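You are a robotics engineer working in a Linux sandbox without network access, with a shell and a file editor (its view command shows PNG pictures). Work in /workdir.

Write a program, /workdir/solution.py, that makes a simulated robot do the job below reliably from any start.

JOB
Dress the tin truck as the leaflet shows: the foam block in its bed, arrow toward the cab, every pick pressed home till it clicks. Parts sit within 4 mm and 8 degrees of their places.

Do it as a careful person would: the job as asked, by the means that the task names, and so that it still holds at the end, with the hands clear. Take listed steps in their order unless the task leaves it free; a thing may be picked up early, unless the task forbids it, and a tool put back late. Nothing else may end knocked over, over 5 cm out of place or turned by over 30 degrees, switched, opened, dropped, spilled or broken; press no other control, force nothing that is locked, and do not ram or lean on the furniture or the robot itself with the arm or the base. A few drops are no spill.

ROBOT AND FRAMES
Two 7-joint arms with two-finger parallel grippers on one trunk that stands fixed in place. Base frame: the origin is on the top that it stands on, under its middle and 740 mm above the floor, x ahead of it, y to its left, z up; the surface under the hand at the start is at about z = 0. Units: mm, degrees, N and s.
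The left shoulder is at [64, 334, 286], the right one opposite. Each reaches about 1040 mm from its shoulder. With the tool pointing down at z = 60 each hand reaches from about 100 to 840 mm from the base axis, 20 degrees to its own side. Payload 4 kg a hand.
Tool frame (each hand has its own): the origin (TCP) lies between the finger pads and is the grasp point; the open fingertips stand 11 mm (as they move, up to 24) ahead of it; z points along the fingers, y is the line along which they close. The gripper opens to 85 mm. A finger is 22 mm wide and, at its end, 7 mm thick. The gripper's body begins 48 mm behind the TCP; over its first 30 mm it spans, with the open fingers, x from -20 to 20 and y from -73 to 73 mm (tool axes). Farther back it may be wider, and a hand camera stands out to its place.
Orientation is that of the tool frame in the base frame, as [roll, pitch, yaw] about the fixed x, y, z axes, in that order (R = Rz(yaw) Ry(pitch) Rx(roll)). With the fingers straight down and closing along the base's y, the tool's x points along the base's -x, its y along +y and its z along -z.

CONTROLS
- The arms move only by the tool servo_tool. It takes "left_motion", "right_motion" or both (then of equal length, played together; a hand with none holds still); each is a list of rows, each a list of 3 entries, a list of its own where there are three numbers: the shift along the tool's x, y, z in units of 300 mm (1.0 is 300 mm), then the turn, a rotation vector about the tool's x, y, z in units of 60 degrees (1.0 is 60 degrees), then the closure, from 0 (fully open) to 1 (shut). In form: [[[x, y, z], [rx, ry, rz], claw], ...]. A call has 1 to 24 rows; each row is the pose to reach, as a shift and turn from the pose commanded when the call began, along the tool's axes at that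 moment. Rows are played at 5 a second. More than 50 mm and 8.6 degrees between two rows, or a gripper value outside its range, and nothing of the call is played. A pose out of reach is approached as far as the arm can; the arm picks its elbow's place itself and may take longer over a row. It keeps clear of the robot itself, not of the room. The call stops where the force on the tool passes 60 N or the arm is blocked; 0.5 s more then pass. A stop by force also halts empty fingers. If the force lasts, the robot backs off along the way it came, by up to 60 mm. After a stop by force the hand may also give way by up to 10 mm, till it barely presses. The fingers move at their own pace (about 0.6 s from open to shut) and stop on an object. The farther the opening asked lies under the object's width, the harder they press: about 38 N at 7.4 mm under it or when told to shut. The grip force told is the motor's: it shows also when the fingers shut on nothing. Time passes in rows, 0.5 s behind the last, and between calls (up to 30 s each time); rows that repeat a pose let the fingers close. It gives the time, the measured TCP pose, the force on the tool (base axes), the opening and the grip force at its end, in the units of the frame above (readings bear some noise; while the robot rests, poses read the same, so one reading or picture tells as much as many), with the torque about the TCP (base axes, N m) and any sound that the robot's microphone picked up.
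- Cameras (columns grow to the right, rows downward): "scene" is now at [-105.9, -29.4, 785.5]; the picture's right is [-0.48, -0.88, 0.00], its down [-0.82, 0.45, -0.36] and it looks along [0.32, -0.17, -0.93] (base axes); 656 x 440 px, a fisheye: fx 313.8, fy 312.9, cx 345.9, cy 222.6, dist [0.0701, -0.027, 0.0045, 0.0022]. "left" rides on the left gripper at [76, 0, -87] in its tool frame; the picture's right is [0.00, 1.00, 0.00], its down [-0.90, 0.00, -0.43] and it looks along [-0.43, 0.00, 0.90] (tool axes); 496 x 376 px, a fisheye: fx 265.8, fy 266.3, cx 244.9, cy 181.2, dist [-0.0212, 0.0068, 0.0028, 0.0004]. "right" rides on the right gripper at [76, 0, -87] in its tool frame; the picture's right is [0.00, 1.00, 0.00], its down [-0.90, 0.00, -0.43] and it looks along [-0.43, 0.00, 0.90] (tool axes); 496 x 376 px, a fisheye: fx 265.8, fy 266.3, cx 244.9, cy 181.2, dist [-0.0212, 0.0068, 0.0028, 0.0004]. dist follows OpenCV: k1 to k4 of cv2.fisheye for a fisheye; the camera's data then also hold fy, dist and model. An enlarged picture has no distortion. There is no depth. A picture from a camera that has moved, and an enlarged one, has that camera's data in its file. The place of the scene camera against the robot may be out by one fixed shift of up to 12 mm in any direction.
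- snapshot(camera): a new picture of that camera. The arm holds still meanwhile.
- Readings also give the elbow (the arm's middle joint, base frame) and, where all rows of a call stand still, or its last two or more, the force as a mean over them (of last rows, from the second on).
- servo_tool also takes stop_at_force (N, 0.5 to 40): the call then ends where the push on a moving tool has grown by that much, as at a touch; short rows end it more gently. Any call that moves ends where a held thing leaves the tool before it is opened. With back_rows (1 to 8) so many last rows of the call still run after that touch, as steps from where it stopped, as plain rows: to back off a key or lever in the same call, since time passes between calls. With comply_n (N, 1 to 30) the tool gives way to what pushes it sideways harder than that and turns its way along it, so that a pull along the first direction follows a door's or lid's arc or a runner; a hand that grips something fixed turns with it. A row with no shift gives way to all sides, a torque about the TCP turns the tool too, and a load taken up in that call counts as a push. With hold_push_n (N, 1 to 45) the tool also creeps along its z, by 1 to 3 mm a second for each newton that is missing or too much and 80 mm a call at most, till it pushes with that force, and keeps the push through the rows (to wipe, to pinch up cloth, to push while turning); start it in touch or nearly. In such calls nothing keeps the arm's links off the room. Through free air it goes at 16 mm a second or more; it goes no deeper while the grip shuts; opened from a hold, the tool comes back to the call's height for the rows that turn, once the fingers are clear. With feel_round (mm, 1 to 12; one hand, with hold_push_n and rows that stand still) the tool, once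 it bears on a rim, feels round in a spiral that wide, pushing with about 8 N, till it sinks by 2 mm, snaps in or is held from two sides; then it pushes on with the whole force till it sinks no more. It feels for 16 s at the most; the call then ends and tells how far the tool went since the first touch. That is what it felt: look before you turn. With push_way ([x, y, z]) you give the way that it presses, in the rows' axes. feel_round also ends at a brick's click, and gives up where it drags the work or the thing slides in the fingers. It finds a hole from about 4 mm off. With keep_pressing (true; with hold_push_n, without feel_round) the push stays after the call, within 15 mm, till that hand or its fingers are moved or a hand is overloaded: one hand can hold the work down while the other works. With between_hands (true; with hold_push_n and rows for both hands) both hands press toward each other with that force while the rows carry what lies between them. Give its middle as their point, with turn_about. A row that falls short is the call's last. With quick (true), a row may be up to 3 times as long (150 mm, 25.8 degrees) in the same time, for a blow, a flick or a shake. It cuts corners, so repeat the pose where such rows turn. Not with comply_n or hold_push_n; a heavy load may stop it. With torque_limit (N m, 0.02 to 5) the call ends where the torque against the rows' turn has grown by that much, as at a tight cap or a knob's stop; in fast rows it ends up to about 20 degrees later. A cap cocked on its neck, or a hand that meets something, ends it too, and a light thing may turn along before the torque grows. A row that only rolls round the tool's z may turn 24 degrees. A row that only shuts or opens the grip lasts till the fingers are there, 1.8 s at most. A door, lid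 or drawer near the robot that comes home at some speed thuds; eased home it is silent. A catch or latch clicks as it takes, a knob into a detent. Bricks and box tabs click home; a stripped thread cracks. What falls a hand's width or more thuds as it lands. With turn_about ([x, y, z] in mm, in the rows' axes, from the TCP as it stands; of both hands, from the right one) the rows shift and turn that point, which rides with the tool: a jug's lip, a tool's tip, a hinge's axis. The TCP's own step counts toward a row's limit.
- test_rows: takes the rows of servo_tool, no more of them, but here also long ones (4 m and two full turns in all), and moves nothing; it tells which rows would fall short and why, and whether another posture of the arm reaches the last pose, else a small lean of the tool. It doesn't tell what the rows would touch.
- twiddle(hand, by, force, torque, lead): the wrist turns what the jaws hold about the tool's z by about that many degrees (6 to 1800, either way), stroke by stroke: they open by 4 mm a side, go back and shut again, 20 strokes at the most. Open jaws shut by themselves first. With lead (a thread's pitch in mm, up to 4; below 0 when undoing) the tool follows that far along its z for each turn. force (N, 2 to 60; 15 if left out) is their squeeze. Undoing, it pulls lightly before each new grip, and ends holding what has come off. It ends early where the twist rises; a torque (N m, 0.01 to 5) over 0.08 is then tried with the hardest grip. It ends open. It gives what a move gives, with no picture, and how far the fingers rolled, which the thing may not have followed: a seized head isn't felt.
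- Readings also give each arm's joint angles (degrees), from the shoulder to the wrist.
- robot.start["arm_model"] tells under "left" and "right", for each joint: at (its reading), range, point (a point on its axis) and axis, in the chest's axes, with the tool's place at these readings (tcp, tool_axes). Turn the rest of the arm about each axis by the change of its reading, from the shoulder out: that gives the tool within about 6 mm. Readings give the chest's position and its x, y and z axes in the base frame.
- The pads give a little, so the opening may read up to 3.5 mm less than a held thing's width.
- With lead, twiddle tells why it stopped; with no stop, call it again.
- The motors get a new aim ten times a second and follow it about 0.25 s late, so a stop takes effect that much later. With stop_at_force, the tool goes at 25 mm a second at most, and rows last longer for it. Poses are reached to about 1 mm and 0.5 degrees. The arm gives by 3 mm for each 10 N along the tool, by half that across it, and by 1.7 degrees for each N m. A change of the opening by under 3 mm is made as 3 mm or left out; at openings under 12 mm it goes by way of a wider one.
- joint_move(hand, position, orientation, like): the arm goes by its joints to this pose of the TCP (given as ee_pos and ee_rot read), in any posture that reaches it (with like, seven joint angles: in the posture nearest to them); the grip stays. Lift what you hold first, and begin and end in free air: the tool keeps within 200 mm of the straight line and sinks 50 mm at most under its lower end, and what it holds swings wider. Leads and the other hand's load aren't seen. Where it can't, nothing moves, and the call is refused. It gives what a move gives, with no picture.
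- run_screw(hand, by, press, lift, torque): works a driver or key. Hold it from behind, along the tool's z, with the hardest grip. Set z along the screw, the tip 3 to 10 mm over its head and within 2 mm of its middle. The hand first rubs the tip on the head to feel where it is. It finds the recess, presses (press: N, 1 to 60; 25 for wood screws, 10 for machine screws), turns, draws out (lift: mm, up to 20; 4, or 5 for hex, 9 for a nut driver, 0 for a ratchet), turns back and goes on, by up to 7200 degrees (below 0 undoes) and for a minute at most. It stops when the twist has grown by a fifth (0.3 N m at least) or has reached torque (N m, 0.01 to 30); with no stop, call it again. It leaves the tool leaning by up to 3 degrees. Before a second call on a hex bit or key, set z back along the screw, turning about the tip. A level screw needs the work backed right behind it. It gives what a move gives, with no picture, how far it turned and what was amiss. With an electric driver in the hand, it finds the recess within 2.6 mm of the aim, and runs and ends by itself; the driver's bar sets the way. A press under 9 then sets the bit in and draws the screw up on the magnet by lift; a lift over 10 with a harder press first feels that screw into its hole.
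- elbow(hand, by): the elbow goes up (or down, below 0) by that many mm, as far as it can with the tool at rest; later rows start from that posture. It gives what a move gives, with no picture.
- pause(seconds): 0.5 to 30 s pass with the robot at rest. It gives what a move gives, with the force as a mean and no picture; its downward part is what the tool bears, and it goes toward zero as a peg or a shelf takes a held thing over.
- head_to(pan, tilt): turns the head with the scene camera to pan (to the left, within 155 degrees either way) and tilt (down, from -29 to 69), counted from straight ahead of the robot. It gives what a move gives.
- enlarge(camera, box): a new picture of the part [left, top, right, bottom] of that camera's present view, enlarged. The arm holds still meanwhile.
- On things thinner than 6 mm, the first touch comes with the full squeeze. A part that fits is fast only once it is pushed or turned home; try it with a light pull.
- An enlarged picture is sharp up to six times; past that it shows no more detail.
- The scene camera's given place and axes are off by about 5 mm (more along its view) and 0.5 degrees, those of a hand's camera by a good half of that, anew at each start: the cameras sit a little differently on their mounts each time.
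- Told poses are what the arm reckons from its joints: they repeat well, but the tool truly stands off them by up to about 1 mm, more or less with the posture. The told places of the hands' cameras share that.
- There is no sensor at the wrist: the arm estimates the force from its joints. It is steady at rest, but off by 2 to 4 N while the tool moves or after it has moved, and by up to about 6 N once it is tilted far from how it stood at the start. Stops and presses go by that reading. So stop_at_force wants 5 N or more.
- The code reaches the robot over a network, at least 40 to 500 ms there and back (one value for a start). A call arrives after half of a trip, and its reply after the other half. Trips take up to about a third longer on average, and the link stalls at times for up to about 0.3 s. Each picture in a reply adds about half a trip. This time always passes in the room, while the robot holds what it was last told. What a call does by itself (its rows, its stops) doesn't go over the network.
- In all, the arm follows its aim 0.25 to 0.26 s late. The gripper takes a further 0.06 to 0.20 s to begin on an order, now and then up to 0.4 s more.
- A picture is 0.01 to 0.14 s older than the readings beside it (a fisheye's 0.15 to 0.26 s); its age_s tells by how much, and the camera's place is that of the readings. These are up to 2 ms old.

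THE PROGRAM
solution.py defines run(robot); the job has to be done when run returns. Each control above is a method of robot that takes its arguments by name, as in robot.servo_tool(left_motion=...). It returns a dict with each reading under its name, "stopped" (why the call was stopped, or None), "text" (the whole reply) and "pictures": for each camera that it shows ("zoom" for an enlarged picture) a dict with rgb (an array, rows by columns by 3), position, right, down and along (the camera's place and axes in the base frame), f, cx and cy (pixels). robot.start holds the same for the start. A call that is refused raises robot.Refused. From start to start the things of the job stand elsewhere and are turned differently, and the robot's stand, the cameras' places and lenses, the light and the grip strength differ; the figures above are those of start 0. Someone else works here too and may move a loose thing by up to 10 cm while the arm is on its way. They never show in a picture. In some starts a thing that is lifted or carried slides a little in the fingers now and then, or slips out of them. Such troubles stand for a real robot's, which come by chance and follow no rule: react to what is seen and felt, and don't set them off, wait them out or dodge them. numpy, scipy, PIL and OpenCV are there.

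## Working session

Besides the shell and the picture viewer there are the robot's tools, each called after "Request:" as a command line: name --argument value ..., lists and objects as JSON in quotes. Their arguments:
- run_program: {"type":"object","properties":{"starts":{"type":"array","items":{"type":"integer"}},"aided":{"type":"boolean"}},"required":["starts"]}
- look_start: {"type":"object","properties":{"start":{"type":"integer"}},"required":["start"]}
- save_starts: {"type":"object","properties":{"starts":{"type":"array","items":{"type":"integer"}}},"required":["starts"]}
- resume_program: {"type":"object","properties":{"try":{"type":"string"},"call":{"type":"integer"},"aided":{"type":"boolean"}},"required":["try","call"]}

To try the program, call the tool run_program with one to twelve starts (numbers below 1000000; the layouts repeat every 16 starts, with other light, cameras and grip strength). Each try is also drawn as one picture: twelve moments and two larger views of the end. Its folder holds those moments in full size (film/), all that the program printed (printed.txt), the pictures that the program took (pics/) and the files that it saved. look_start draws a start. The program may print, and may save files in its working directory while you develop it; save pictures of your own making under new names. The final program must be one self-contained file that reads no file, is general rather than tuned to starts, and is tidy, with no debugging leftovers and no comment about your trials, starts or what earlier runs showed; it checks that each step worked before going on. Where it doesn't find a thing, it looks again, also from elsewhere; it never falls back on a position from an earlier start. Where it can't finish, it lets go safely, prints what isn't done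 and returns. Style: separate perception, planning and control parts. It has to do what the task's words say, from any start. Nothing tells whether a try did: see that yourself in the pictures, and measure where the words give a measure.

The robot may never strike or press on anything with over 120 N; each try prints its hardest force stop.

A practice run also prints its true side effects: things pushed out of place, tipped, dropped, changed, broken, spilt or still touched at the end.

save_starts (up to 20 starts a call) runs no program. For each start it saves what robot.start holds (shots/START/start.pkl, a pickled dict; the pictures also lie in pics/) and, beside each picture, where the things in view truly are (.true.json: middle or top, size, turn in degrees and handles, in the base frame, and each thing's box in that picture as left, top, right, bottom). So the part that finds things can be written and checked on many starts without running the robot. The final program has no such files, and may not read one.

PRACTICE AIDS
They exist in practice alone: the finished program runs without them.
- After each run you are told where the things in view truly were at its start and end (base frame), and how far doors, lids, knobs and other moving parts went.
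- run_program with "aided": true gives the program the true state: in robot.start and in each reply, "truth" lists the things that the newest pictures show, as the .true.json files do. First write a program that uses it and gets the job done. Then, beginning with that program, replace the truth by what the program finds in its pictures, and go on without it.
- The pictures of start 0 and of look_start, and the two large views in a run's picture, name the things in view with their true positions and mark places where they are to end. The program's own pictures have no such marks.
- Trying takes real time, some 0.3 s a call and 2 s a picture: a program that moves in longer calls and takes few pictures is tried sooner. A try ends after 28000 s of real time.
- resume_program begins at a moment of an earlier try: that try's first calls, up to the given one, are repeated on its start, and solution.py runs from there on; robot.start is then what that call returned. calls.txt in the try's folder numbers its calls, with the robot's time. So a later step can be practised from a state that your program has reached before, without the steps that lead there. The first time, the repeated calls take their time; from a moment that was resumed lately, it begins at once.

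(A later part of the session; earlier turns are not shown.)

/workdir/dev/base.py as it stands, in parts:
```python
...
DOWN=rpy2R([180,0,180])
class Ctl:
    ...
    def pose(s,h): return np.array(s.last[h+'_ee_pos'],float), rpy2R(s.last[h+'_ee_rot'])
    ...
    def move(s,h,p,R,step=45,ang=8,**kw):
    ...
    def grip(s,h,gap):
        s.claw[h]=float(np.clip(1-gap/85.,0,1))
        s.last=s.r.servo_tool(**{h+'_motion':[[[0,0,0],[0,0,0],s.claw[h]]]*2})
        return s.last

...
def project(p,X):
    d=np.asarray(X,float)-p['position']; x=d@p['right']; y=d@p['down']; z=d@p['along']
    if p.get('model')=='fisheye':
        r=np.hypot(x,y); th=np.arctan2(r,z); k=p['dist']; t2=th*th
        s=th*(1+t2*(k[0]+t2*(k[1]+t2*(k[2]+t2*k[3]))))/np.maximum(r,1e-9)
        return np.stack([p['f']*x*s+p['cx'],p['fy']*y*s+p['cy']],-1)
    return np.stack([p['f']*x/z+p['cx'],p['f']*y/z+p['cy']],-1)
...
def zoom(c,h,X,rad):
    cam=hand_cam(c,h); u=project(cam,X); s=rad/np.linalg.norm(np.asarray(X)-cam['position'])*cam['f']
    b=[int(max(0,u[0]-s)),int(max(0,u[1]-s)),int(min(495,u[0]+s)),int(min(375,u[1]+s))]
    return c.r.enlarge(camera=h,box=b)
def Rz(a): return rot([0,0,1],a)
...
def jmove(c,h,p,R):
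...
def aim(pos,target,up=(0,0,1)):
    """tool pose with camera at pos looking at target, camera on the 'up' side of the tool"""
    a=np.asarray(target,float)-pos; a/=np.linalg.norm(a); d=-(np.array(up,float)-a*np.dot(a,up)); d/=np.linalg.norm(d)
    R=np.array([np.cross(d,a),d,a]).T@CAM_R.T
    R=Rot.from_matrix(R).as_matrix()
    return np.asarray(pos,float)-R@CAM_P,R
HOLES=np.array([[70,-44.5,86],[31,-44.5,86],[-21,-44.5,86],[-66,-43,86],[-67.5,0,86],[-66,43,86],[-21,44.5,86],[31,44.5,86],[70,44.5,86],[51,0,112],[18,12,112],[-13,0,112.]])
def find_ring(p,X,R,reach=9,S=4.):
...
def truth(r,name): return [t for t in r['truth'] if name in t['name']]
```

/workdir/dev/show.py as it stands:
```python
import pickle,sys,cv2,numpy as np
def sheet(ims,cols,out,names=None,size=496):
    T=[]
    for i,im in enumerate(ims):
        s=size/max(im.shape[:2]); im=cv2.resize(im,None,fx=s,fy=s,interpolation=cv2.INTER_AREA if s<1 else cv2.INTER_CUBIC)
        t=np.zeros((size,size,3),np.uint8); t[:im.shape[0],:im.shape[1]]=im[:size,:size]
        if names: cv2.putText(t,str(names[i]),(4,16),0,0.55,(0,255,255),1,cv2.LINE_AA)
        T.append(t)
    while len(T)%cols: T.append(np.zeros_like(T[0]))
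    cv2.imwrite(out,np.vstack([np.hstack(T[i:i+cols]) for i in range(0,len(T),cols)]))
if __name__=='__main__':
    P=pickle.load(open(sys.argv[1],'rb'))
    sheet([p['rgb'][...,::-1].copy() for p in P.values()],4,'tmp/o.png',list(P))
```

Request:
run_program --starts '[6]' --aided true

```text
start 6: the program ran to its end; ended at 168 s after 45 calls; force stops 0; side effects: none; picture: runs/008_start6/film.png
truly, at the start (base frame, mm): bare tin truck middle [345.0, -102.0, 124.0], turned 91.0 degrees; floral foam block middle [529.0, -515.0, 56.0], turned -67.0 degrees; orange blossom pick middle [509.0, -359.0, 23.0], turned -70.0 degrees; orange blossom pick middle [584.0, -104.0, 23.0], turned 88.0 degrees; purple blossom pick middle [221.0, -550.0, 23.0], turned 179.0 degrees; purple blossom pick middle [586.0, -248.0, 23.0], turned 56.0 degrees; yellow blossom pick middle [492.0, -202.0, 41.0], turned 89.0 degrees; short red leaf pick middle [239.0, -676.0, 6.0], turned 34.0 degrees; short red leaf pick middle [520.0, 241.0, 6.0], turned -39.0 degrees; tall green leaf pick middle [404.0, -643.0, 6.0], turned -14.0 degrees; tall green leaf pick middle [245.0, -423.0, 6.0], turned -48.0 degrees; pink pumpkin pick middle [380.0, -366.0, 27.0], turned -171.0 degrees; cream pumpkin pick middle [607.0, 1.0, 26.0], turned 132.0 degrees; black sign pick middle [308.0, -511.0, 69.0], turned 91.0 degrees; bare truck rear wheels middle [349.0, -245.0, 40.0], turned to -0.0 degrees (shut 0.0, open 360.0); bare truck front wheels middle [342.0, 30.0, 40.0], turned to -0.0 degrees (shut 0.0, open 360.0)
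truly, at the end (base frame, mm): bare tin truck middle [345.0, -103.0, 124.0], turned 91.0 degrees; floral foam block middle [348.0, -234.0, 102.0], turned 91.0 degrees; orange blossom pick middle [509.0, -359.0, 23.0], turned -70.0 degrees; orange blossom pick middle [584.0, -104.0, 23.0], turned 88.0 degrees; purple blossom pick middle [221.0, -550.0, 23.0], turned 179.0 degrees; purple blossom pick middle [586.0, -248.0, 23.0], turned 56.0 degrees; yellow blossom pick middle [492.0, -202.0, 41.0], turned 89.0 degrees; short red leaf pick middle [239.0, -676.0, 6.0], turned 34.0 degrees; short red leaf pick middle [520.0, 241.0, 6.0], turned -39.0 degrees; tall green leaf pick middle [404.0, -643.0, 6.0], turned -14.0 degrees; tall green leaf pick middle [245.0, -423.0, 6.0], turned -48.0 degrees; pink pumpkin pick middle [380.0, -366.0, 27.0], turned -171.0 degrees; cream pumpkin pick middle [607.0, 1.0, 26.0], turned 132.0 degrees; black sign pick middle [308.0, -511.0, 69.0], turned 91.0 degrees; square pick rack middle [345.0, -510.0, 17.0], turned 91.0 degrees; long pick rack middle [494.0, -89.0, 17.0], turned 89.0 degrees
truly, parts that move: bare truck rear wheels turns from 0 (shut) to 360 (open) degrees: -0 at the start, -1.5 to -0 on the way, -1.5 at the end; bare truck front wheels turns from 0 (shut) to 360 (open) degrees: -0 at the start, -1.5 to -0 on the way, -1.5 at the end
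 [ 348. -202.  374.] err [-0.2 -0.2  0.3] 0.4 [  93.   22.   74.   88.    3.   94. -109.] [95.1, 19.5, 74.1, 89.3, 5.2, 94.5, -110.1] None 11.9
jmove right [ 317. -233.  324.] err [-0.2  0.2 -0.2] 0.2 [ 77. -23.  22. 125.  33.  65. -66.] [72.0, -23.5, 20.0, 125.3, 31.3, 63.6, -63.4] None 3.4
jmove right [ 379. -233.  324.] err [-0.3 -0.4 -0.3] 0.3 [ -2.  23. -22.  82.  -0. 101. 160.] [-0.9, 23.2, -19.4, 81.2, -0.4, 100.9, 161.1] None 12.1
jmove right [ 419. -233.  291.] err [-0.5  0.1  0.2] 0.3 [ 13.  17.   0.  90.  -2.  82. -13.] [13.5, 16.5, 0.5, 90.6, -2.3, 81.9, -12.5] None 9.5
jmove right [ 348. -304.  291.] err [ 0.1 -0.7  0.5] 0.0 [ -5.  -1.   0. 111. -10.  71. -82.] [0.7, -0.9, 6.1, 111.3, -10.0, 70.7, -81.3] None 4.4
jmove right [ 427. -312.  291.] err [ 0.3  0.1 -0. ] 0.1 [ -7.  20.   0.  88. -12.  87. -36.] [-7.5, 20.3, -0.2, 88.0, -11.8, 87.6, -35.5] None 3.2
jmove right [ 315. -291.  314.] err [0.2 0.2 0.1] 0.1 [   4.   -8.    0.  113.   -4.   73. -123.] [3.4, -8.3, -0.3, 112.9, -4.1, 73.0, -122.6] None 5.3
jmove right [ 396. -185.  314.] err [-0.2 -0.5 -0.1] 0.3 [25. 11.  0. 93.  2. 80. 20.] [21.9, 11.4, -3.4, 92.6, 2.5, 80.2, 19.2] None 8.0
jmove right [ 348. -344.  266.] err [ 0.3  0.  -0.1] 0.3 [-43.  25.   0. 111. -37.  89. 150.] [-44.5, 25.0, -1.6, 111.4, -36.7, 88.5, 149.1] None 7.4
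[{'name': 'floral foam block', 'centre': [348.0, -234.0, 102.0], 'size': [162.0, 107.0, 112.0], 'yaw': 91.0, 'tilt': 0, 'foot_top_z': [46.0, 158.0]}] [{'name': 'bare tin truck', 'centre': [345.0, -103.0, 124.0], 'size': [435.0, 187.0, 180.0], 'yaw': 91.0, 'tilt': 0, 'foot_top_z': [34.0, 214.0]}]
jmove right [ 400 -600  350] err [-0.2 -0.6 -0.3] 0.2 [-38.  17.   0.  79.   0.  85. -52.] [-37.7, 16.8, 1.6, 78.5, -0.7, 84.8, -50.6] None 10.9
jmove left [ 348. -181.  370.] err [ 0.1  0.4 -0.4] 0.3 [  62.   50.    0.   17.    3.  118. -151.] [61.9, 49.3, 1.1, 18.6, 1.9, 116.7, -150.2] None 15.5
jmove left [ 449. -175.  323.] err [ 0.2 -0.   0.1] 0.2 [ 46.  60.  -0.   7. -16. 116. -82.] [45.3, 60.1, -2.7, 6.2, -13.2, 116.5, -82.2] None 4.5
jmove left [ 277. -192.  308.] err [ 0.3 -0.  -0.3] 0.4 [ 71.  30.   0.  66.   6.  76. 138.] [69.7, 30.5, -1.5, 65.9, 6.9, 76.5, 137.5] None 11.9
jmove left [ 317. -200.  321.] err [ 0.3 -0.3  0. ] 0.2 [ 76.  27.   0.  75.  25.  64. -86.] [76.6, 26.9, 1.9, 74.9, 23.8, 64.0, -85.1] None 12.2
jmove left [434. -85. 369.] err [0.2 0.1 0.5] 0.4 [ 21.  34.   0.  72. 125. -88. -71.] [22.2, 33.9, 2.1, 72.5, 124.5, -88.4, -70.9] None 8.5
```

```bash
cd /workdir; python3 dev/show.py runs/008_start6/p.pkl; cat runs/008_start6/printed.txt | cut -c1-400 | head -40
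```

```text
jmove right [ 529. -515.  260.] err [ 0.3 -0.1  0. ] 0.3 [138. -32. 146.  77.  18.  76. -60.] [134.3, -32.2, 143.3, 78.0, 19.0, 76.1, -58.0] None 11.0
move right [ 529. -515.  112.] err [ 0.1 -0.4 -0.5] 0.2 [135.9, -41.8, 147.2, 91.8, 26.4, 54.2, -64.9]
move right [ 529. -515.  112.] err [ 0.1 -0.4  0.6] 0.2 [135.9, -41.6, 147.1, 91.8, 26.4, 54.3, -64.9]
27.7 8.0 [-1.0, 1.1, 1.9]
move right [ 529. -515.  300.] err [ 0.3  0.1 -1.1] 0.2 [134.0, -31.0, 141.7, 72.8, 18.7, 82.4, -57.9]
27.2 7.6 [-0.2, 1.1, -0.5]
[{'name': 'floral foam block', 'centre': [529.0, -514.0, 241.0], 'size': [162.0, 107.0, 112.0], 'yaw': -67.0, 'tilt': 0, 'foot_top_z': [185.0, 298.0]}]
jmove right [ 348. -233.  300.] err [-0.2  0.2 -0.4] 0.1 [118.  -7.  92. 107.   7.  73.  63.] [101.5, -5.5, 79.1, 109.0, 5.8, 72.0, 67.2] None 9.4
move right [ 348. -233.  250.] err [ 0.1 -0.5  0.3] 0.1 [90.9, 7.3, 81.1, 115.9, -8.0, 63.1, 85.1]
[{'name': 'floral foam block', 'centre': [348.0, -234.0, 191.0], 'size': [162.0, 107.0, 112.0], 'yaw': 91.0, 'tilt': 1, 'foot_top_z': [134.0, 248.0]}]
stopped stopped in row 11 (right hand): the force on the tool changed by as much as was asked; the commanded pose now lies on the row's line, as far along as the tool got
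move right [ 348. -233.  140.] err [-0.1  0.4 21.2] 0.1 [71.3, 19.8, 67.1, 125.9, -24.4, 48.7, 102.6]
time_s: 33.3
left_ee_pos: [458.7, 38.1, 392.0]
left_ee_rot: [-179.9, 0.0, -179.9]
left_wrist_force: [0.1, -0.1, -0.1]
left_wrist_torque: [0.01, 0.03, 0.0]
left_finger_gap: 85.1
left_grasp_force: 0.0
left_joint angles: [32.7, 25.8, -6.1, 57.7, 2.6, 96.5, 142.0]
left_elbow: [217.1, 236.0, 664.9]
right_ee_pos: [348.1, -232.6, 161.2]
right_ee_rot: [179.9, 0.1, 91.4]
right_wrist_force: [-1.8, -0.4, -0.6]
right_wrist_torque: [-0.03, -0.28, -0.04]
right_finger_gap: 27.7
right_grasp_force: 7.5
right_joint angles: [71.3, 19.8, 67.1, 125.9, -24.4, 48.7, 102.6]
right_elbow: [115.9, -193.0, 679.9]
right joints allow a turn about the tool's z of: [340.0, -90.0]
chest position: [-0.1, 0.1, 285.9]
chest axes: [[1.0, 0.0, 0.0], [0.0, 1.0, 0.0], [0.0, 0.0, 1.0]]
head pan, tilt: [-41.5, 50.2]
stopped in row 11 (right hand): the force on the tool changed by as much as was asked; the commanded pose now lies on the row's line, as far along as the tool got
move right [ 348. -233.  300.] err [0.8 0.1 0.1] 0.5 [97.4, -3.6, 77.6, 108.8, 3.2, 72.0, 70.6]
jmove right [ 348. -264.  274.] err [0.2 0.2 0.2] 0.1 [102.  -8. 108. 116. -20.  66. 105.] [91.1, -6.9, 100.9, 117.8, -20.0, 66.8, 108.5] None 2.7
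jmove right [ 348. -202.  374.] err [-0.2 -0.2  0.3] 0.4 [  93.   22.   74.   88.    3.   94. -109.] [95.1, 19.5, 74.1, 89.3, 5.2, 94.5, -110.1] None 11.9
jmove right [ 317. -233.  324.] err [-0.2  0.2 -0.2] 0.2 [ 77. -23.  22. 125.  33.  65. -66.] [72.0, -23.5, 20.0, 125.3, 31.3, 63.6, -63.4] None 3.4
jmove right [ 379. -233.  324.] err [-0.3 -0.4 -0.3] 0.3 [ -2.  23. -22.  82.  -0. 101. 160.] [-0.9, 23.2, -19.4, 81.2, -0.4, 100.9, 161.1] None 12.1
jmove right [ 419. -233.  291.] err [-0.5  0.1  0.2] 0.3 [ 13.  17.   0.  90.  -2.  82. -13.] [13.5, 16.5, 0.5, 90.6, -2.3, 81.9, -12.5] None 9.5
```

View /workdir/tmp/o.png

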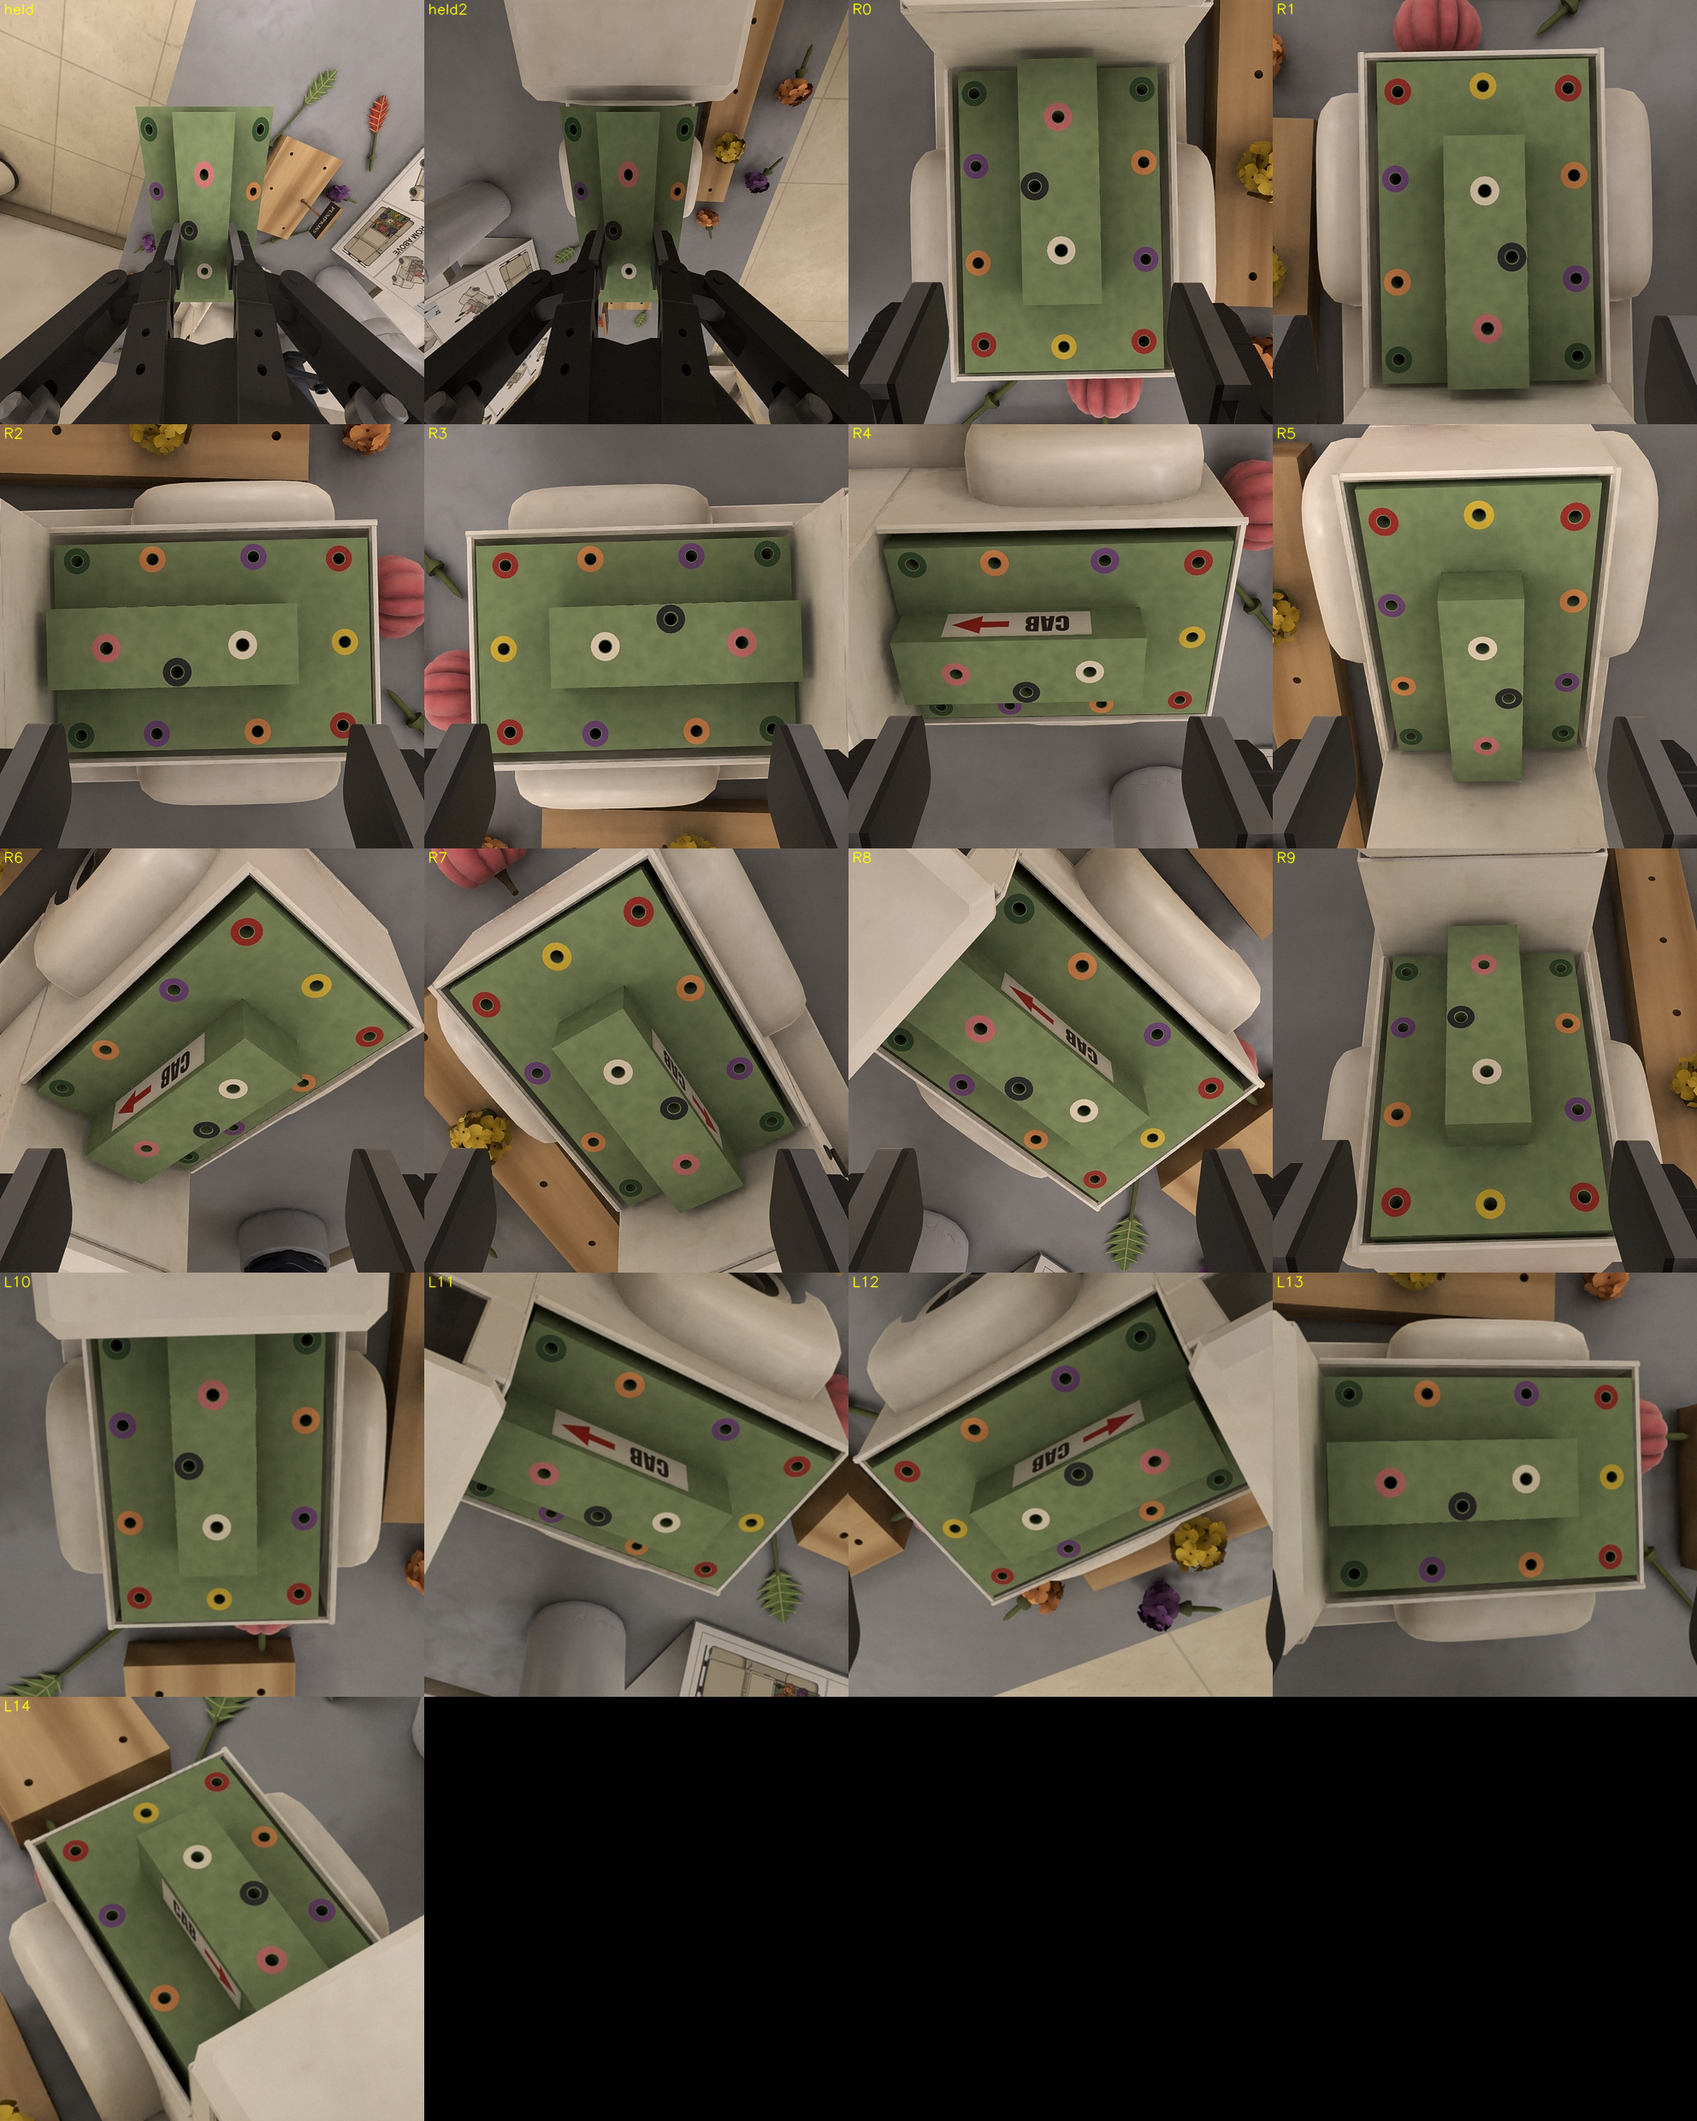

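```bash
cd /workdir; cat > tmp/ba.py <<'EOF'
import sys; sys.path.insert(0,'dev')
from base import *
from scipy.optimize import least_squares
np.set_printoptions(precision=2,suppress=True,linewidth=160)
P=pickle.load(open('runs/008_start6/p.pkl','rb'))
R=Rz(91.2); o=np.array([348,-234,46.])
obs=[]
for k,p in P.items():
    if k[0] not in 'RL': continue
    line=''
    for i,h in enumerate(HOLES):
        r=find_ring(p,o+R@h,R)
        if r is None: continue
        ok=r[3]<0.15 and abs(r[2]-6.7)<0.5 and r[1]>0.5
        line+=' %d:%.1f/%.2f/%.2f%s'%(i,r[1],r[2],r[3],'' if ok else '*')
        if ok: obs.append((k,i,r[0]))
    print(k,line)
def corr(p,x):
    A=np.array([p['right'],p['down'],p['along']]).T; B=A@Rot.from_rotvec(x[3:6],degrees=True).as_matrix()
    q=dict(p); q.update(position=p['position']+A@x[:3],right=B[:,0],down=B[:,1],along=B[:,2])
    if len(x)>6: q['f']=p['f']*(1+x[6]/100)
    return q
keys=sorted({k for k,_,_ in obs})
def res(x,free,nf):
    X=x[:36].reshape(12,3); C={k:corr(P[k],x[36:36+nf] if k[0]=='R' else x[36+nf:36+2*nf]) for k in keys}
    reg=[]
    if free:
        D=x[36+2*nf:].reshape(-1,6)
        for k,d in zip(keys,D): C[k]=corr(C[k],d)
        reg=(D*np.array([.1,.1,.1,.8,.8,.8])).ravel()
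    return np.r_[np.concatenate([(project(C[k],X[i])-u)*np.linalg.norm(X[i]-C[k]['position'])/C[k]['f'] for k,i,u in obs]),reg]
for free,nf in ((0,6),(0,7),(1,7)):
    x0=np.r_[(o+HOLES@R.T).ravel(),np.zeros(2*nf),np.zeros(6*len(keys)*free)]
    s=least_squares(res,x0,args=(free,nf),loss='soft_l1',f_scale=0.5)
    r=s.fun[:2*len(obs)].reshape(-1,2)
    print('rms mm',np.sqrt((r**2).mean()),s.x[36:36+nf],s.x[36+nf:36+2*nf])
    if not free: print({k:np.round(np.mean([r[j] for j,(kk,_,_) in enumerate(obs) if kk==k],0),2).tolist() for k in keys})
    else: print(s.x[36+2*nf:].reshape(-1,6))
    X=s.x[:36].reshape(12,3); d=X[[0,8]].mean(0)-X[[3,5]].mean(0); yw=np.degrees(np.arctan2(d[1],d[0])); print(yw); print(((X-o)@Rz(yw)).T)
EOF
python3 tmp/ba.py
```

```text
R0  0:1.7/6.79/0.02 1:2.6/6.82/0.03 2:2.6/6.78/0.02 3:2.8/6.76/0.02 4:2.9/6.81/0.02 5:2.7/6.75/0.03 6:2.7/6.81/0.03 7:2.3/6.76/0.02 8:1.7/6.78/0.03 9:2.4/6.85/0.02 10:2.5/6.79/0.02 11:4.0/6.85/0.03
R1  0:1.9/6.75/0.03 1:2.6/6.78/0.03 2:2.5/6.73/0.02 3:2.7/6.71/0.02 4:2.9/6.77/0.02 5:2.8/6.72/0.02 6:2.8/6.80/0.03 7:2.6/6.75/0.02 8:2.1/6.77/0.03 9:2.6/6.82/0.02 10:2.6/6.76/0.03 11:4.0/6.81/0.03
R2  0:1.7/6.78/0.02 1:2.5/6.82/0.02 2:2.5/6.77/0.02 3:2.8/6.76/0.02 4:2.9/6.82/0.02 5:2.1/6.76/0.02 6:2.9/6.83/0.02 7:2.4/6.79/0.02 8:1.9/6.79/0.02 9:2.6/6.85/0.02 10:2.5/6.80/0.03 11:4.0/6.85/0.02
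R3  0:1.3/6.81/0.02 1:2.8/6.84/0.02 2:2.7/6.78/0.02 3:2.7/6.76/0.02 4:2.9/6.80/0.03 5:2.7/6.74/0.02 6:2.8/6.82/0.02 7:2.4/6.77/0.02 8:1.9/6.79/0.02 9:2.7/6.87/0.02 10:2.6/6.80/0.02 11:4.1/6.85/0.02
R4  0:1.3/6.84/0.02 1:2.1/6.89/0.03 2:2.0/6.85/0.02 3:2.3/6.84/0.02 4:2.1/6.89/0.02 5:2.0/6.81/0.02 6:1.5/6.65/0.23* 7:1.1/6.75/0.07 8:0.4/6.81/0.10* 9:1.8/6.94/0.02 10:1.5/6.88/0.02 11:2.9/6.93/0.02
R5  0:1.1/6.86/0.03 1:1.6/6.90/0.03 2:1.4/6.85/0.02 3:1.9/6.83/0.02 4:2.2/6.88/0.02 5:2.1/6.83/0.03 6:1.7/6.89/0.02 7:1.4/6.83/0.02 8:1.2/6.85/0.03 9:1.5/6.95/0.02 10:1.3/6.88/0.03 11:2.6/6.94/0.03
R6  0:1.0/6.86/0.03 1:1.5/6.90/0.02 2:1.4/6.85/0.02 3:1.9/6.85/0.02 4:1.8/6.89/0.02 5:1.6/6.84/0.03 6:1.2/6.92/0.10 7:0.8/6.84/0.07 8:0.3/6.87/0.68* 9:1.4/6.97/0.03 10:1.2/6.89/0.03 11:2.5/6.96/0.02
R7  0:1.3/6.84/0.03 1:1.9/6.89/0.03 2:1.6/6.83/0.01 3:2.0/6.81/0.02 4:2.2/6.86/0.02 5:2.3/6.81/0.02 6:2.0/6.86/0.02 7:1.4/6.83/0.02 8:1.1/6.83/0.03 9:1.6/6.93/0.02 10:1.5/6.87/0.03 11:2.8/6.91/0.02
R8  0:2.1/6.83/0.02 1:2.5/6.87/0.02 2:2.1/6.83/0.01 3:2.3/6.82/0.02 4:2.4/6.87/0.02 5:2.2/6.80/0.02 6:2.4/6.86/0.02 7:2.1/6.81/0.02 8:1.8/6.83/0.04 9:2.3/6.91/0.02 10:2.1/6.85/0.03 11:3.3/6.91/0.03
R9  0:1.1/6.71/0.04 1:1.7/6.77/0.03 2:1.6/6.75/0.01 3:2.2/6.74/0.02 4:2.3/6.78/0.02 5:2.3/6.72/0.02 6:2.0/6.76/0.02 7:1.6/6.70/0.03 8:1.2/6.71/0.02 9:1.6/6.79/0.02 10:1.4/6.75/0.03 11:2.8/6.81/0.03
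L10  0:0.6/6.46/0.16* 1:2.6/6.77/0.02 2:2.1/6.68/0.03 3:2.3/6.61/0.02 4:2.4/6.77/0.02 5:2.2/6.62/0.02 6:2.4/6.79/0.04 7:2.3/6.68/0.02 8:0.6/6.65/0.05 9:2.7/6.79/0.02 10:2.3/6.66/0.02 11:3.5/6.80/0.02
L11  0:1.5/6.65/0.03 1:2.1/6.74/0.02 2:1.7/6.64/0.02 3:1.9/6.59/0.02 4:2.0/6.74/0.02 5:1.7/6.56/0.02 6:1.6/6.63/0.12 7:1.1/6.56/0.08 8:1.0/6.66/0.17* 9:1.9/6.77/0.02 10:1.6/6.63/0.02 11:2.9/6.76/0.02
L12  0:1.5/6.62/0.03 1:2.1/6.71/0.05 2:1.7/6.61/0.02 3:1.9/6.55/0.03 4:2.2/6.74/0.02 5:2.1/6.58/0.02 6:2.2/6.75/0.03 7:2.0/6.64/0.02 8:1.6/6.64/0.03 9:2.1/6.74/0.02 10:1.9/6.62/0.03 11:3.1/6.76/0.02
L13  0:1.8/6.70/0.02 1:2.6/6.79/0.02 2:2.3/6.69/0.02 3:2.4/6.63/0.02 4:2.6/6.79/0.02 5:2.4/6.64/0.02 6:2.6/6.81/0.03 7:2.4/6.70/0.02 8:2.0/6.70/0.02 9:2.9/6.82/0.02 10:2.6/6.69/0.03 11:3.7/6.82/0.02
L14  0:0.5/6.83/0.40* 1:2.3/6.85/0.02 2:2.0/6.76/0.02 3:2.1/6.71/0.03 4:2.2/6.85/0.02 5:2.0/6.70/0.02 6:2.2/6.88/0.02 7:2.0/6.77/0.02 8:0.3/6.86/0.47* 9:2.3/6.88/0.02 10:1.9/6.75/0.02 11:3.1/6.89/0.02
rms mm 0.4586463062918599 [ 2.93 -1.49  5.58  0.31 -0.46  0.51] [ 2.5  -0.09  4.36 -0.57 -0.45  0.54]
{'L10': [0.71, -0.38], 'L11': [-0.57, -0.41], 'L12': [0.62, 1.05], 'L13': [-0.4, -0.3], 'L14': [-0.33, 0.44], 'R0': [-0.22, 0.41], 'R1': [-0.28, 0.06], 'R2': [0.0, -0.17], 'R3': [-0.52, 0.04], 'R4': [0.22, 0.19], 'R5': [0.51, -0.13], 'R6': [0.47, 0.01], 'R7': [0.36, -0.34], 'R8': [0.1, 0.35], 'R9': [-0.8, -0.3]}
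90.8776284635145
[[ 68.85  30.14 -21.35 -64.88 -66.84 -64.84 -21.33  30.17  68.89  49.95  17.28 -13.4 ]
 [-44.68 -44.53 -44.52 -42.55  -0.    42.53  44.57  44.6   44.66   0.04  11.9    0.03]
 [ 85.64  85.8   85.87  85.89  85.9   85.83  85.95  85.74  85.5  112.53 112.59 112.68]]
rms mm 0.44414988317952087 [ 2.87 -1.62 10.14  0.26 -0.46  0.61  4.12] [ 2.53  0.42 -7.82 -0.43 -0.44  0.63  9.71]
{'L10': [0.72, -0.26], 'L11': [-0.46, -0.36], 'L12': [0.51, 1.04], 'L13': [-0.31, -0.31], 'L14': [-0.31, 0.42], 'R0': [-0.24, 0.42], 'R1': [-0.25, 0.09], 'R2': [0.01, -0.12], 'R3': [-0.45, 0.02], 'R4': [0.22, 0.17], 'R5': [0.51, -0.06], 'R6': [0.43, -0.05], 'R7': [0.39, -0.35], 'R8': [0.06, 0.28], 'R9': [-0.8, -0.26]}
90.76510956515723
[[ 65.36  28.61 -20.13 -61.36 -63.17 -61.3  -20.13  28.54  65.29  47.5   16.44 -12.66]
 [-42.22 -42.1  -42.08 -40.21   0.07  40.31  42.13  42.14  42.31   0.11  11.33   0.05]
 [ 85.25  85.77  85.92  85.62  85.65  85.45  86.    85.84  85.25 111.08 111.31 111.44]]
rms mm 0.01982926237455014 [ 1.59 -2.5   4.47  0.11 -0.2   0.14 -0.15] [-0.31  2.73 -0.12 -0.09  0.03  0.29  0.65]
[[ 0.15  0.15 -0.1   0.07  0.08 -0.  ]
 [-0.15  0.21 -0.19  0.13 -0.06 -0.05]
 [ 0.64  0.02 -0.1  -0.13  0.05  0.07]
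 [ 0.2  -0.24 -0.23  0.08 -0.06 -0.  ]
 [-0.85 -0.14  0.63 -0.15 -0.01 -0.01]
 [-0.12 -0.02 -0.89 -0.12  0.03 -0.04]
 [ 0.03  0.56 -1.2   0.12 -0.09  0.01]
 [-0.45 -0.13 -0.11  0.01  0.08 -0.03]
 [-0.24  0.36  0.1   0.07 -0.06 -0.06]
 [ 0.12 -0.12  0.67 -0.07  0.04  0.05]
 [ 0.34 -0.09  0.2   0.01  0.05  0.07]
 [ 0.26 -0.3   0.53 -0.05  0.04 -0.01]
 [ 0.26 -0.09  0.02  0.06  0.01  0.04]
 [ 0.26 -0.44  0.6  -0.14 -0.04  0.  ]
 [-0.47  0.26  0.04  0.11 -0.05 -0.03]]
91.27193165751821
[[ 69.19  30.34 -21.46 -65.26 -67.25 -65.27 -21.46  30.33  69.2   50.27  17.38 -13.49]
 [-44.84 -44.84 -44.81 -42.81  -0.    42.81  44.84  44.82  44.84   0.03  11.96   0.02]
 [ 85.83  85.85  85.86  85.87  85.82  85.75  85.77  85.72  85.71 112.65 112.65 112.7 ]]
```

```bash
cd /workdir; head -16 runs/008_start6/calls.txt; sed -i 's/^HOLES=.*/HOLES=np.array([[70,-45,85],[31,-45,85],[-21,-45,85],[-65,-43,85],[-67,0,85],[-65,43,85],[-21,45,85],[31,45,85],[70,45,85],[51,0,112],[18,12,112],[-13,0,112.]])/' dev/base.py
cat > dev/e5.py <<'EOF'
def run(robot):
    c=Ctl(robot); P={}
    import pickle
    robot.start.setdefault('pictures',{})
    robot.start['pictures']['left']=robot.start['pictures']['right']=robot.snapshot(camera='right')['pictures']['right']
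    def keep(n,r):
        P[n]=dict(r['pictures']['zoom'],L=c.pose('left'),R=c.pose('right'),truth=r['truth'])
        print(n,[(t['centre'],t['tilt']) for t in truth(r,'yellow')])
    def say(r): print(r['right_ee_pos'],r['right_wrist_force'],r['right_wrist_torque'],r['right_finger_gap'],r['right_grasp_force'],r['stopped'],[l for l in r['text'].split('\n') if 'sound' in l or 'click' in l or 'heard' in l])
    R=Rz(-90)@DOWN
    Y=np.array([492,-202,0.])
    c.move('right',Y+[0,0,300],R)
    c.grip('right',65)
    c.move('right',Y+[0,0,66],R,step=30)
    say(c.grip('right',0))
    keep('g',zoom(c,'right',Y+[0,0,50],60))
    c.move('right',Y+[0,0,130],R,step=10)
    H=np.array([348,-234,46.])+Rz(91.2)@[-67.5,0,85]
    c.move('right',Y+[0,0,260],R)
    c.move('right',H+[0,0,80],R)
    jmove(c,'left',*aim([520,-100,260],H+[0,0,20],(0,0,-1)))
    keep('own',zoom(c,'right',H+[0,0,50],60))
    keep('obs',zoom(c,'left',H+[0,0,40],60))
    c.move('right',H+[0,0,64],R)
    say(c.last)
    for i in range(22):
        c.last=robot.servo_tool(right_motion=[[[0,0,(2 if i<11 else 1.5)/300],[0,0,0],1]]*2); say(c.last)
        if i in (3,): keep('obs%d'%i,zoom(c,'left',H+[0,0,20],60))
        if c.last['right_wrist_force'][2]>40: break
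    print(c.last['text'])
    keep('obs2',zoom(c,'left',H+[0,0,20],60))
    say(c.grip('right',55))
    c.move('right',H+[0,0,150],R)
    keep('obs4',zoom(c,'left',H+[0,0,20],60))
    pickle.dump(P,open('p.pkl','wb'))
EOF
cat dev/base.py dev/e5.py > solution.py
```

```text
1 11.0 s joint_move
2 12.4 s servo_tool
3 13.9 s servo_tool
4 14.7 s servo_tool
5 16.7 s servo_tool
6 18.3 s servo_tool
7 19.9 s pause
8 20.0 s enlarge
9 27.7 s joint_move
10 28.6 s servo_tool
11 28.7 s enlarge
12 33.3 s servo_tool
13 34.7 s servo_tool
14 36.0 s servo_tool
15 38.7 s joint_move
16 38.8 s enlarge
```

Request:
resume_program --try "runs/008_start6" --call 14 --aided true

```text
start 6: the program ran to its end; ended at 87 s after 40 calls; force stops 0; side effects: none; picture: runs/009_start6/film.png
truly, at the start (base frame, mm): bare tin truck middle [345.0, -102.0, 124.0], turned 91.0 degrees; floral foam block middle [529.0, -515.0, 56.0], turned -67.0 degrees; orange blossom pick middle [509.0, -359.0, 23.0], turned -70.0 degrees; orange blossom pick middle [584.0, -104.0, 23.0], turned 88.0 degrees; purple blossom pick middle [221.0, -550.0, 23.0], turned 179.0 degrees; purple blossom pick middle [586.0, -248.0, 23.0], turned 56.0 degrees; yellow blossom pick middle [492.0, -202.0, 41.0], turned 89.0 degrees; short red leaf pick middle [239.0, -676.0, 6.0], turned 34.0 degrees; short red leaf pick middle [520.0, 241.0, 6.0], turned -39.0 degrees; tall green leaf pick middle [404.0, -643.0, 6.0], turned -14.0 degrees; tall green leaf pick middle [245.0, -423.0, 6.0], turned -48.0 degrees; pink pumpkin pick middle [380.0, -366.0, 27.0], turned -171.0 degrees; cream pumpkin pick middle [607.0, 1.0, 26.0], turned 132.0 degrees; black sign pick middle [308.0, -511.0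, 69.0], turned 91.0 degrees; bare truck rear wheels middle [349.0, -245.0, 40.0], turned to -0.0 degrees (shut 0.0, open 360.0); bare truck front wheels middle [342.0, 30.0, 40.0], turned to -0.0 degrees (shut 0.0, open 360.0)
truly, at the end (base frame, mm): bare tin truck middle [344.0, -61.0, 124.0], turned 91.0 degrees; floral foam block middle [348.0, -192.0, 102.0], turned 91.0 degrees; orange blossom pick middle [509.0, -359.0, 23.0], turned -70.0 degrees; orange blossom pick middle [584.0, -104.0, 23.0], turned 88.0 degrees; purple blossom pick middle [221.0, -550.0, 23.0], turned 179.0 degrees; purple blossom pick middle [586.0, -248.0, 23.0], turned 56.0 degrees; yellow blossom pick middle [365.0, -292.0, 32.0], turned 6.0 degrees; short red leaf pick middle [239.0, -676.0, 6.0], turned 34.0 degrees; short red leaf pick middle [520.0, 241.0, 6.0], turned -39.0 degrees; tall green leaf pick middle [404.0, -643.0, 6.0], turned -14.0 degrees; tall green leaf pick middle [245.0, -423.0, 6.0], turned -48.0 degrees; pink pumpkin pick middle [364.0, -368.0, 26.0], turned -170.0 degrees; cream pumpkin pick middle [607.0, 1.0, 26.0], turned 132.0 degrees; black sign pick middle [308.0, -511.0, 69.0], turned 91.0 degrees; bare truck rear wheels middle [347.0, -204.0, 40.0], turned to 58.4 degrees (shut 0.0, open 360.0); long pick rack middle [495.0, -89.0, 17.0], turned 89.0 degrees
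truly, parts that move: bare truck rear wheels turns from 0 (shut) to 360 (open) degrees: -0 at the start, -3.3 to 58.4 on the way, 58.4 at the end; bare truck front wheels turns from 0 (shut) to 360 (open) degrees: -0 at the start, -0 to -0 on the way, -0 at the end
 0.15] 45.1 25.1 None []
obs3 [([349.0, -300.0, 166.0], 3)]
[350.2, -300.3, 189.1] [-1.7, 1.6, 14.6] [-0.17, 0.28, 0.17] 44.8 24.2 None []
[350.9, -300.8, 188.7] [-0.3, 0.2, 19.0] [0.0, 0.32, 0.16] 44.8 23.9 None []
[351.7, -301.2, 188.2] [-0.2, 0.9, 21.4] [-0.06, 0.32, 0.2] 44.8 24.3 None []
[351.4, -300.3, 185.6] [-0.3, 0.2, 20.8] [-0.05, 0.21, 0.22] 44.8 23.7 None []
[350.7, -300.5, 180.6] [1.7, 1.5, 9.9] [-0.06, 0.42, 0.21] 44.5 24.0 None []
[349.9, -300.1, 176.3] [0.0, 2.1, 5.1] [-0.18, 0.1, 0.18] 44.5 23.2 None []
[348.5, -299.9, 172.1] [0.5, 2.3, -0.4] [-0.2, 0.3, 0.18] 44.5 23.3 None []
[348.7, -300.0, 171.1] [-0.7, 1.0, 1.1] [0.07, 0.08, 0.16] 44.5 22.9 None []
[348.8, -300.1, 170.8] [-0.5, 0.4, 5.1] [0.17, 0.21, 0.19] 44.5 23.5 None []
[348.9, -300.7, 170.6] [-0.6, 0.1, 6.7] [0.18, 0.29, 0.23] 44.5 23.1 None []
[349.5, -300.3, 168.8] [0.4, 0.6, 6.3] [0.15, 0.42, 0.28] 44.5 23.3 None []
[349.3, -300.7, 166.8] [-1.4, -0.5, 7.7] [0.27, 0.23, 0.34] 44.0 22.2 None []
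[349.5, -300.6, 164.8] [-1.1, -0.3, 3.0] [0.24, 0.21, 0.34] 44.0 21.7 None []
[349.5, -300.4, 162.5] [-0.7, 1.9, 1.9] [-0.06, 0.2, 0.36] 43.7 21.9 None []
[349.2, -300.4, 161.5] [-2.1, 2.6, 3.6] [-0.11, -0.08, 0.29] 43.7 22.4 None []
[349.3, -301.0, 159.8] [-0.4, 1.3, 3.2] [0.03, -0.03, 0.22] 43.7 21.4 None []
[349.2, -301.0, 158.6] [0.0, 2.4, 4.7] [-0.07, 0.08, 0.19] 43.7 20.9 None []
[349.3, -300.5, 156.8] [0.8, 2.0, 4.2] [-0.01, 0.22, 0.17] 43.1 21.1 None []
time_s: 83.8
left_ee_pos: [445.6, -187.3, 246.6]
left_ee_rot: [179.9, 42.1, 49.7]
left_wrist_force: [-1.7, -4.1, -0.4]
left_wrist_torque: [0.39, 0.07, -0.27]
left_finger_gap: 85.1
left_grasp_force: 0.0
left_joint angles: [35.0, 50.8, 1.3, 53.1, -43.2, 83.8, -76.0]
left_elbow: [329.8, 147.1, 552.1]
right_ee_pos: [349.3, -300.5, 156.8]
right_ee_rot: [179.7, -0.5, 89.8]
right_wrist_force: [0.8, 2.0, 4.2]
right_wrist_torque: [-0.01, 0.22, 0.17]
right_finger_gap: 43.1
right_grasp_force: 21.1
right_joint angles: [59.9, 18.4, 68.5, 128.7, -24.4, 46.8, 114.6]
right_elbow: [138.0, -215.2, 683.0]
right joints allow a turn about the tool's z of: [350.0, -80.0]
chest position: [-0.1, 0.1, 285.9]
chest axes: [[1.0, 0.0, 0.0], [0.0, 1.0, 0.0], [0.0, 0.0, 1.0]]
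head pan, tilt: [-41.5, 50.2]
obs2 [([349.0, -287.0, 149.0], 58)]
[349.2, -300.3, 155.4] [-0.5, 2.9, 0.2] [-0.25, 0.2, 0.15] 55.2 0.0 None ['heard: thud']
move right [ 349. -301.  281.] err [-0.4 -1.  -0.3] 0.3 [86.0, -7.8, 74.8, 113.5, 7.9, 68.6, 75.6]
obs4 [([365.0, -292.0, 32.0], 135)]
```

```bash
cd /workdir; d=$(ls -d runs/* | tail -1); python3 dev/show.py $d/p.pkl; cat $d/printed.txt | cut -c1-200 | head -45
```

```text
move right [ 492. -202.  300.] err [ 0.3 -0.5 -0.1] 0.3 [56.8, 29.5, 65.7, 84.4, -26.6, 83.3, 99.1]
move right [ 492. -202.   66.] err [1.3 0.4 1.7] 0.3 [48.7, 46.3, 51.6, 104.8, -45.4, 52.6, 114.2]
[491.6, -202.4, 66.5] [-1.5, 2.4, -1.4] [-0.15, 0.22, 0.01] 45.1 24.7 None []
g [([491.0, -202.0, 42.0], 2)]
move right [ 492. -202.  130.] err [-0.6  0.6  0.5] 0.5 [52.5, 40.1, 56.7, 102.5, -38.7, 58.8, 109.1]
move right [ 492. -202.  260.] err [ 0.5  0.  -0.2] 0.2 [56.6, 31.2, 64.3, 90.0, -28.6, 76.8, 101.0]
move right [ 349. -301.  211.] err [ 0.9 -1.   0.8] 0.5 [72.4, 10.9, 77.9, 122.3, -12.7, 56.3, 102.9]
jmove left [ 446. -188.  246.] err [-0.2  0.2  0.1] 0.1 [ 35.  51.   0.  53. -42.  83. -77.] [35.0, 50.8, 1.3, 53.1, -43.2, 83.8, -76.0] None 11.7
own [([350.0, -302.0, 188.0], 2)]
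obs [([350.0, -302.0, 188.0], 2)]
move right [ 349. -301.  195.] err [-1.   0.6 -1. ] 0.2 [68.7, 12.8, 75.0, 124.9, -15.9, 52.7, 105.6]
[348.4, -300.9, 194.0] [1.3, 1.7, 0.3] [-0.18, 0.33, 0.14] 45.1 25.0 None []
[348.4, -300.6, 192.0] [1.4, 0.1, 0.9] [0.02, 0.38, 0.18] 45.1 24.9 None []
[348.4, -300.8, 189.9] [-0.3, 1.6, 0.1] [-0.1, 0.15, 0.15] 45.1 24.3 None []
[348.7, -300.7, 189.6] [-1.2, 1.1, 4.8] [-0.03, 0.13, 0.14] 45.1 25.3 None []
[349.0, -301.0, 189.5] [-2.3, 1.0, 9.1] [-0.04, 0.19, 0.15] 45.1 25.1 None []
obs3 [([349.0, -300.0, 166.0], 3)]
[350.2, -300.3, 189.1] [-1.7, 1.6, 14.6] [-0.17, 0.28, 0.17] 44.8 24.2 None []
[350.9, -300.8, 188.7] [-0.3, 0.2, 19.0] [0.0, 0.32, 0.16] 44.8 23.9 None []
[351.7, -301.2, 188.2] [-0.2, 0.9, 21.4] [-0.06, 0.32, 0.2] 44.8 24.3 None []
[351.4, -300.3, 185.6] [-0.3, 0.2, 20.8] [-0.05, 0.21, 0.22] 44.8 23.7 None []
[350.7, -300.5, 180.6] [1.7, 1.5, 9.9] [-0.06, 0.42, 0.21] 44.5 24.0 None []
[349.9, -300.1, 176.3] [0.0, 2.1, 5.1] [-0.18, 0.1, 0.18] 44.5 23.2 None []
[348.5, -299.9, 172.1] [0.5, 2.3, -0.4] [-0.2, 0.3, 0.18] 44.5 23.3 None []
[348.7, -300.0, 171.1] [-0.7, 1.0, 1.1] [0.07, 0.08, 0.16] 44.5 22.9 None []
[348.8, -300.1, 170.8] [-0.5, 0.4, 5.1] [0.17, 0.21, 0.19] 44.5 23.5 None []
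[348.9, -300.7, 170.6] [-0.6, 0.1, 6.7] [0.18, 0.29, 0.23] 44.5 23.1 None []
[349.5, -300.3, 168.8] [0.4, 0.6, 6.3] [0.15, 0.42, 0.28] 44.5 23.3 None []
[349.3, -300.7, 166.8] [-1.4, -0.5, 7.7] [0.27, 0.23, 0.34] 44.0 22.2 None []
[349.5, -300.6, 164.8] [-1.1, -0.3, 3.0] [0.24, 0.21, 0.34] 44.0 21.7 None []
[349.5, -300.4, 162.5] [-0.7, 1.9, 1.9] [-0.06, 0.2, 0.36] 43.7 21.9 None []
[349.2, -300.4, 161.5] [-2.1, 2.6, 3.6] [-0.11, -0.08, 0.29] 43.7 22.4 None []
[349.3, -301.0, 159.8] [-0.4, 1.3, 3.2] [0.03, -0.03, 0.22] 43.7 21.4 None []
[349.2, -301.0, 158.6] [0.0, 2.4, 4.7] [-0.07, 0.08, 0.19] 43.7 20.9 None []
[349.3, -300.5, 156.8] [0.8, 2.0, 4.2] [-0.01, 0.22, 0.17] 43.1 21.1 None []
time_s: 83.8
left_ee_pos: [445.6, -187.3, 246.6]
left_ee_rot: [179.9, 42.1, 49.7]
left_wrist_force: [-1.7, -4.1, -0.4]
left_wrist_torque: [0.39, 0.07, -0.27]
left_finger_gap: 85.1
left_grasp_force: 0.0
left_joint angles: [35.0, 50.8, 1.3, 53.1, -43.2, 83.8, -76.0]
left_elbow: [329.8, 147.1, 552.1]
right_ee_pos: [349.3, -300.5, 156.8]
```

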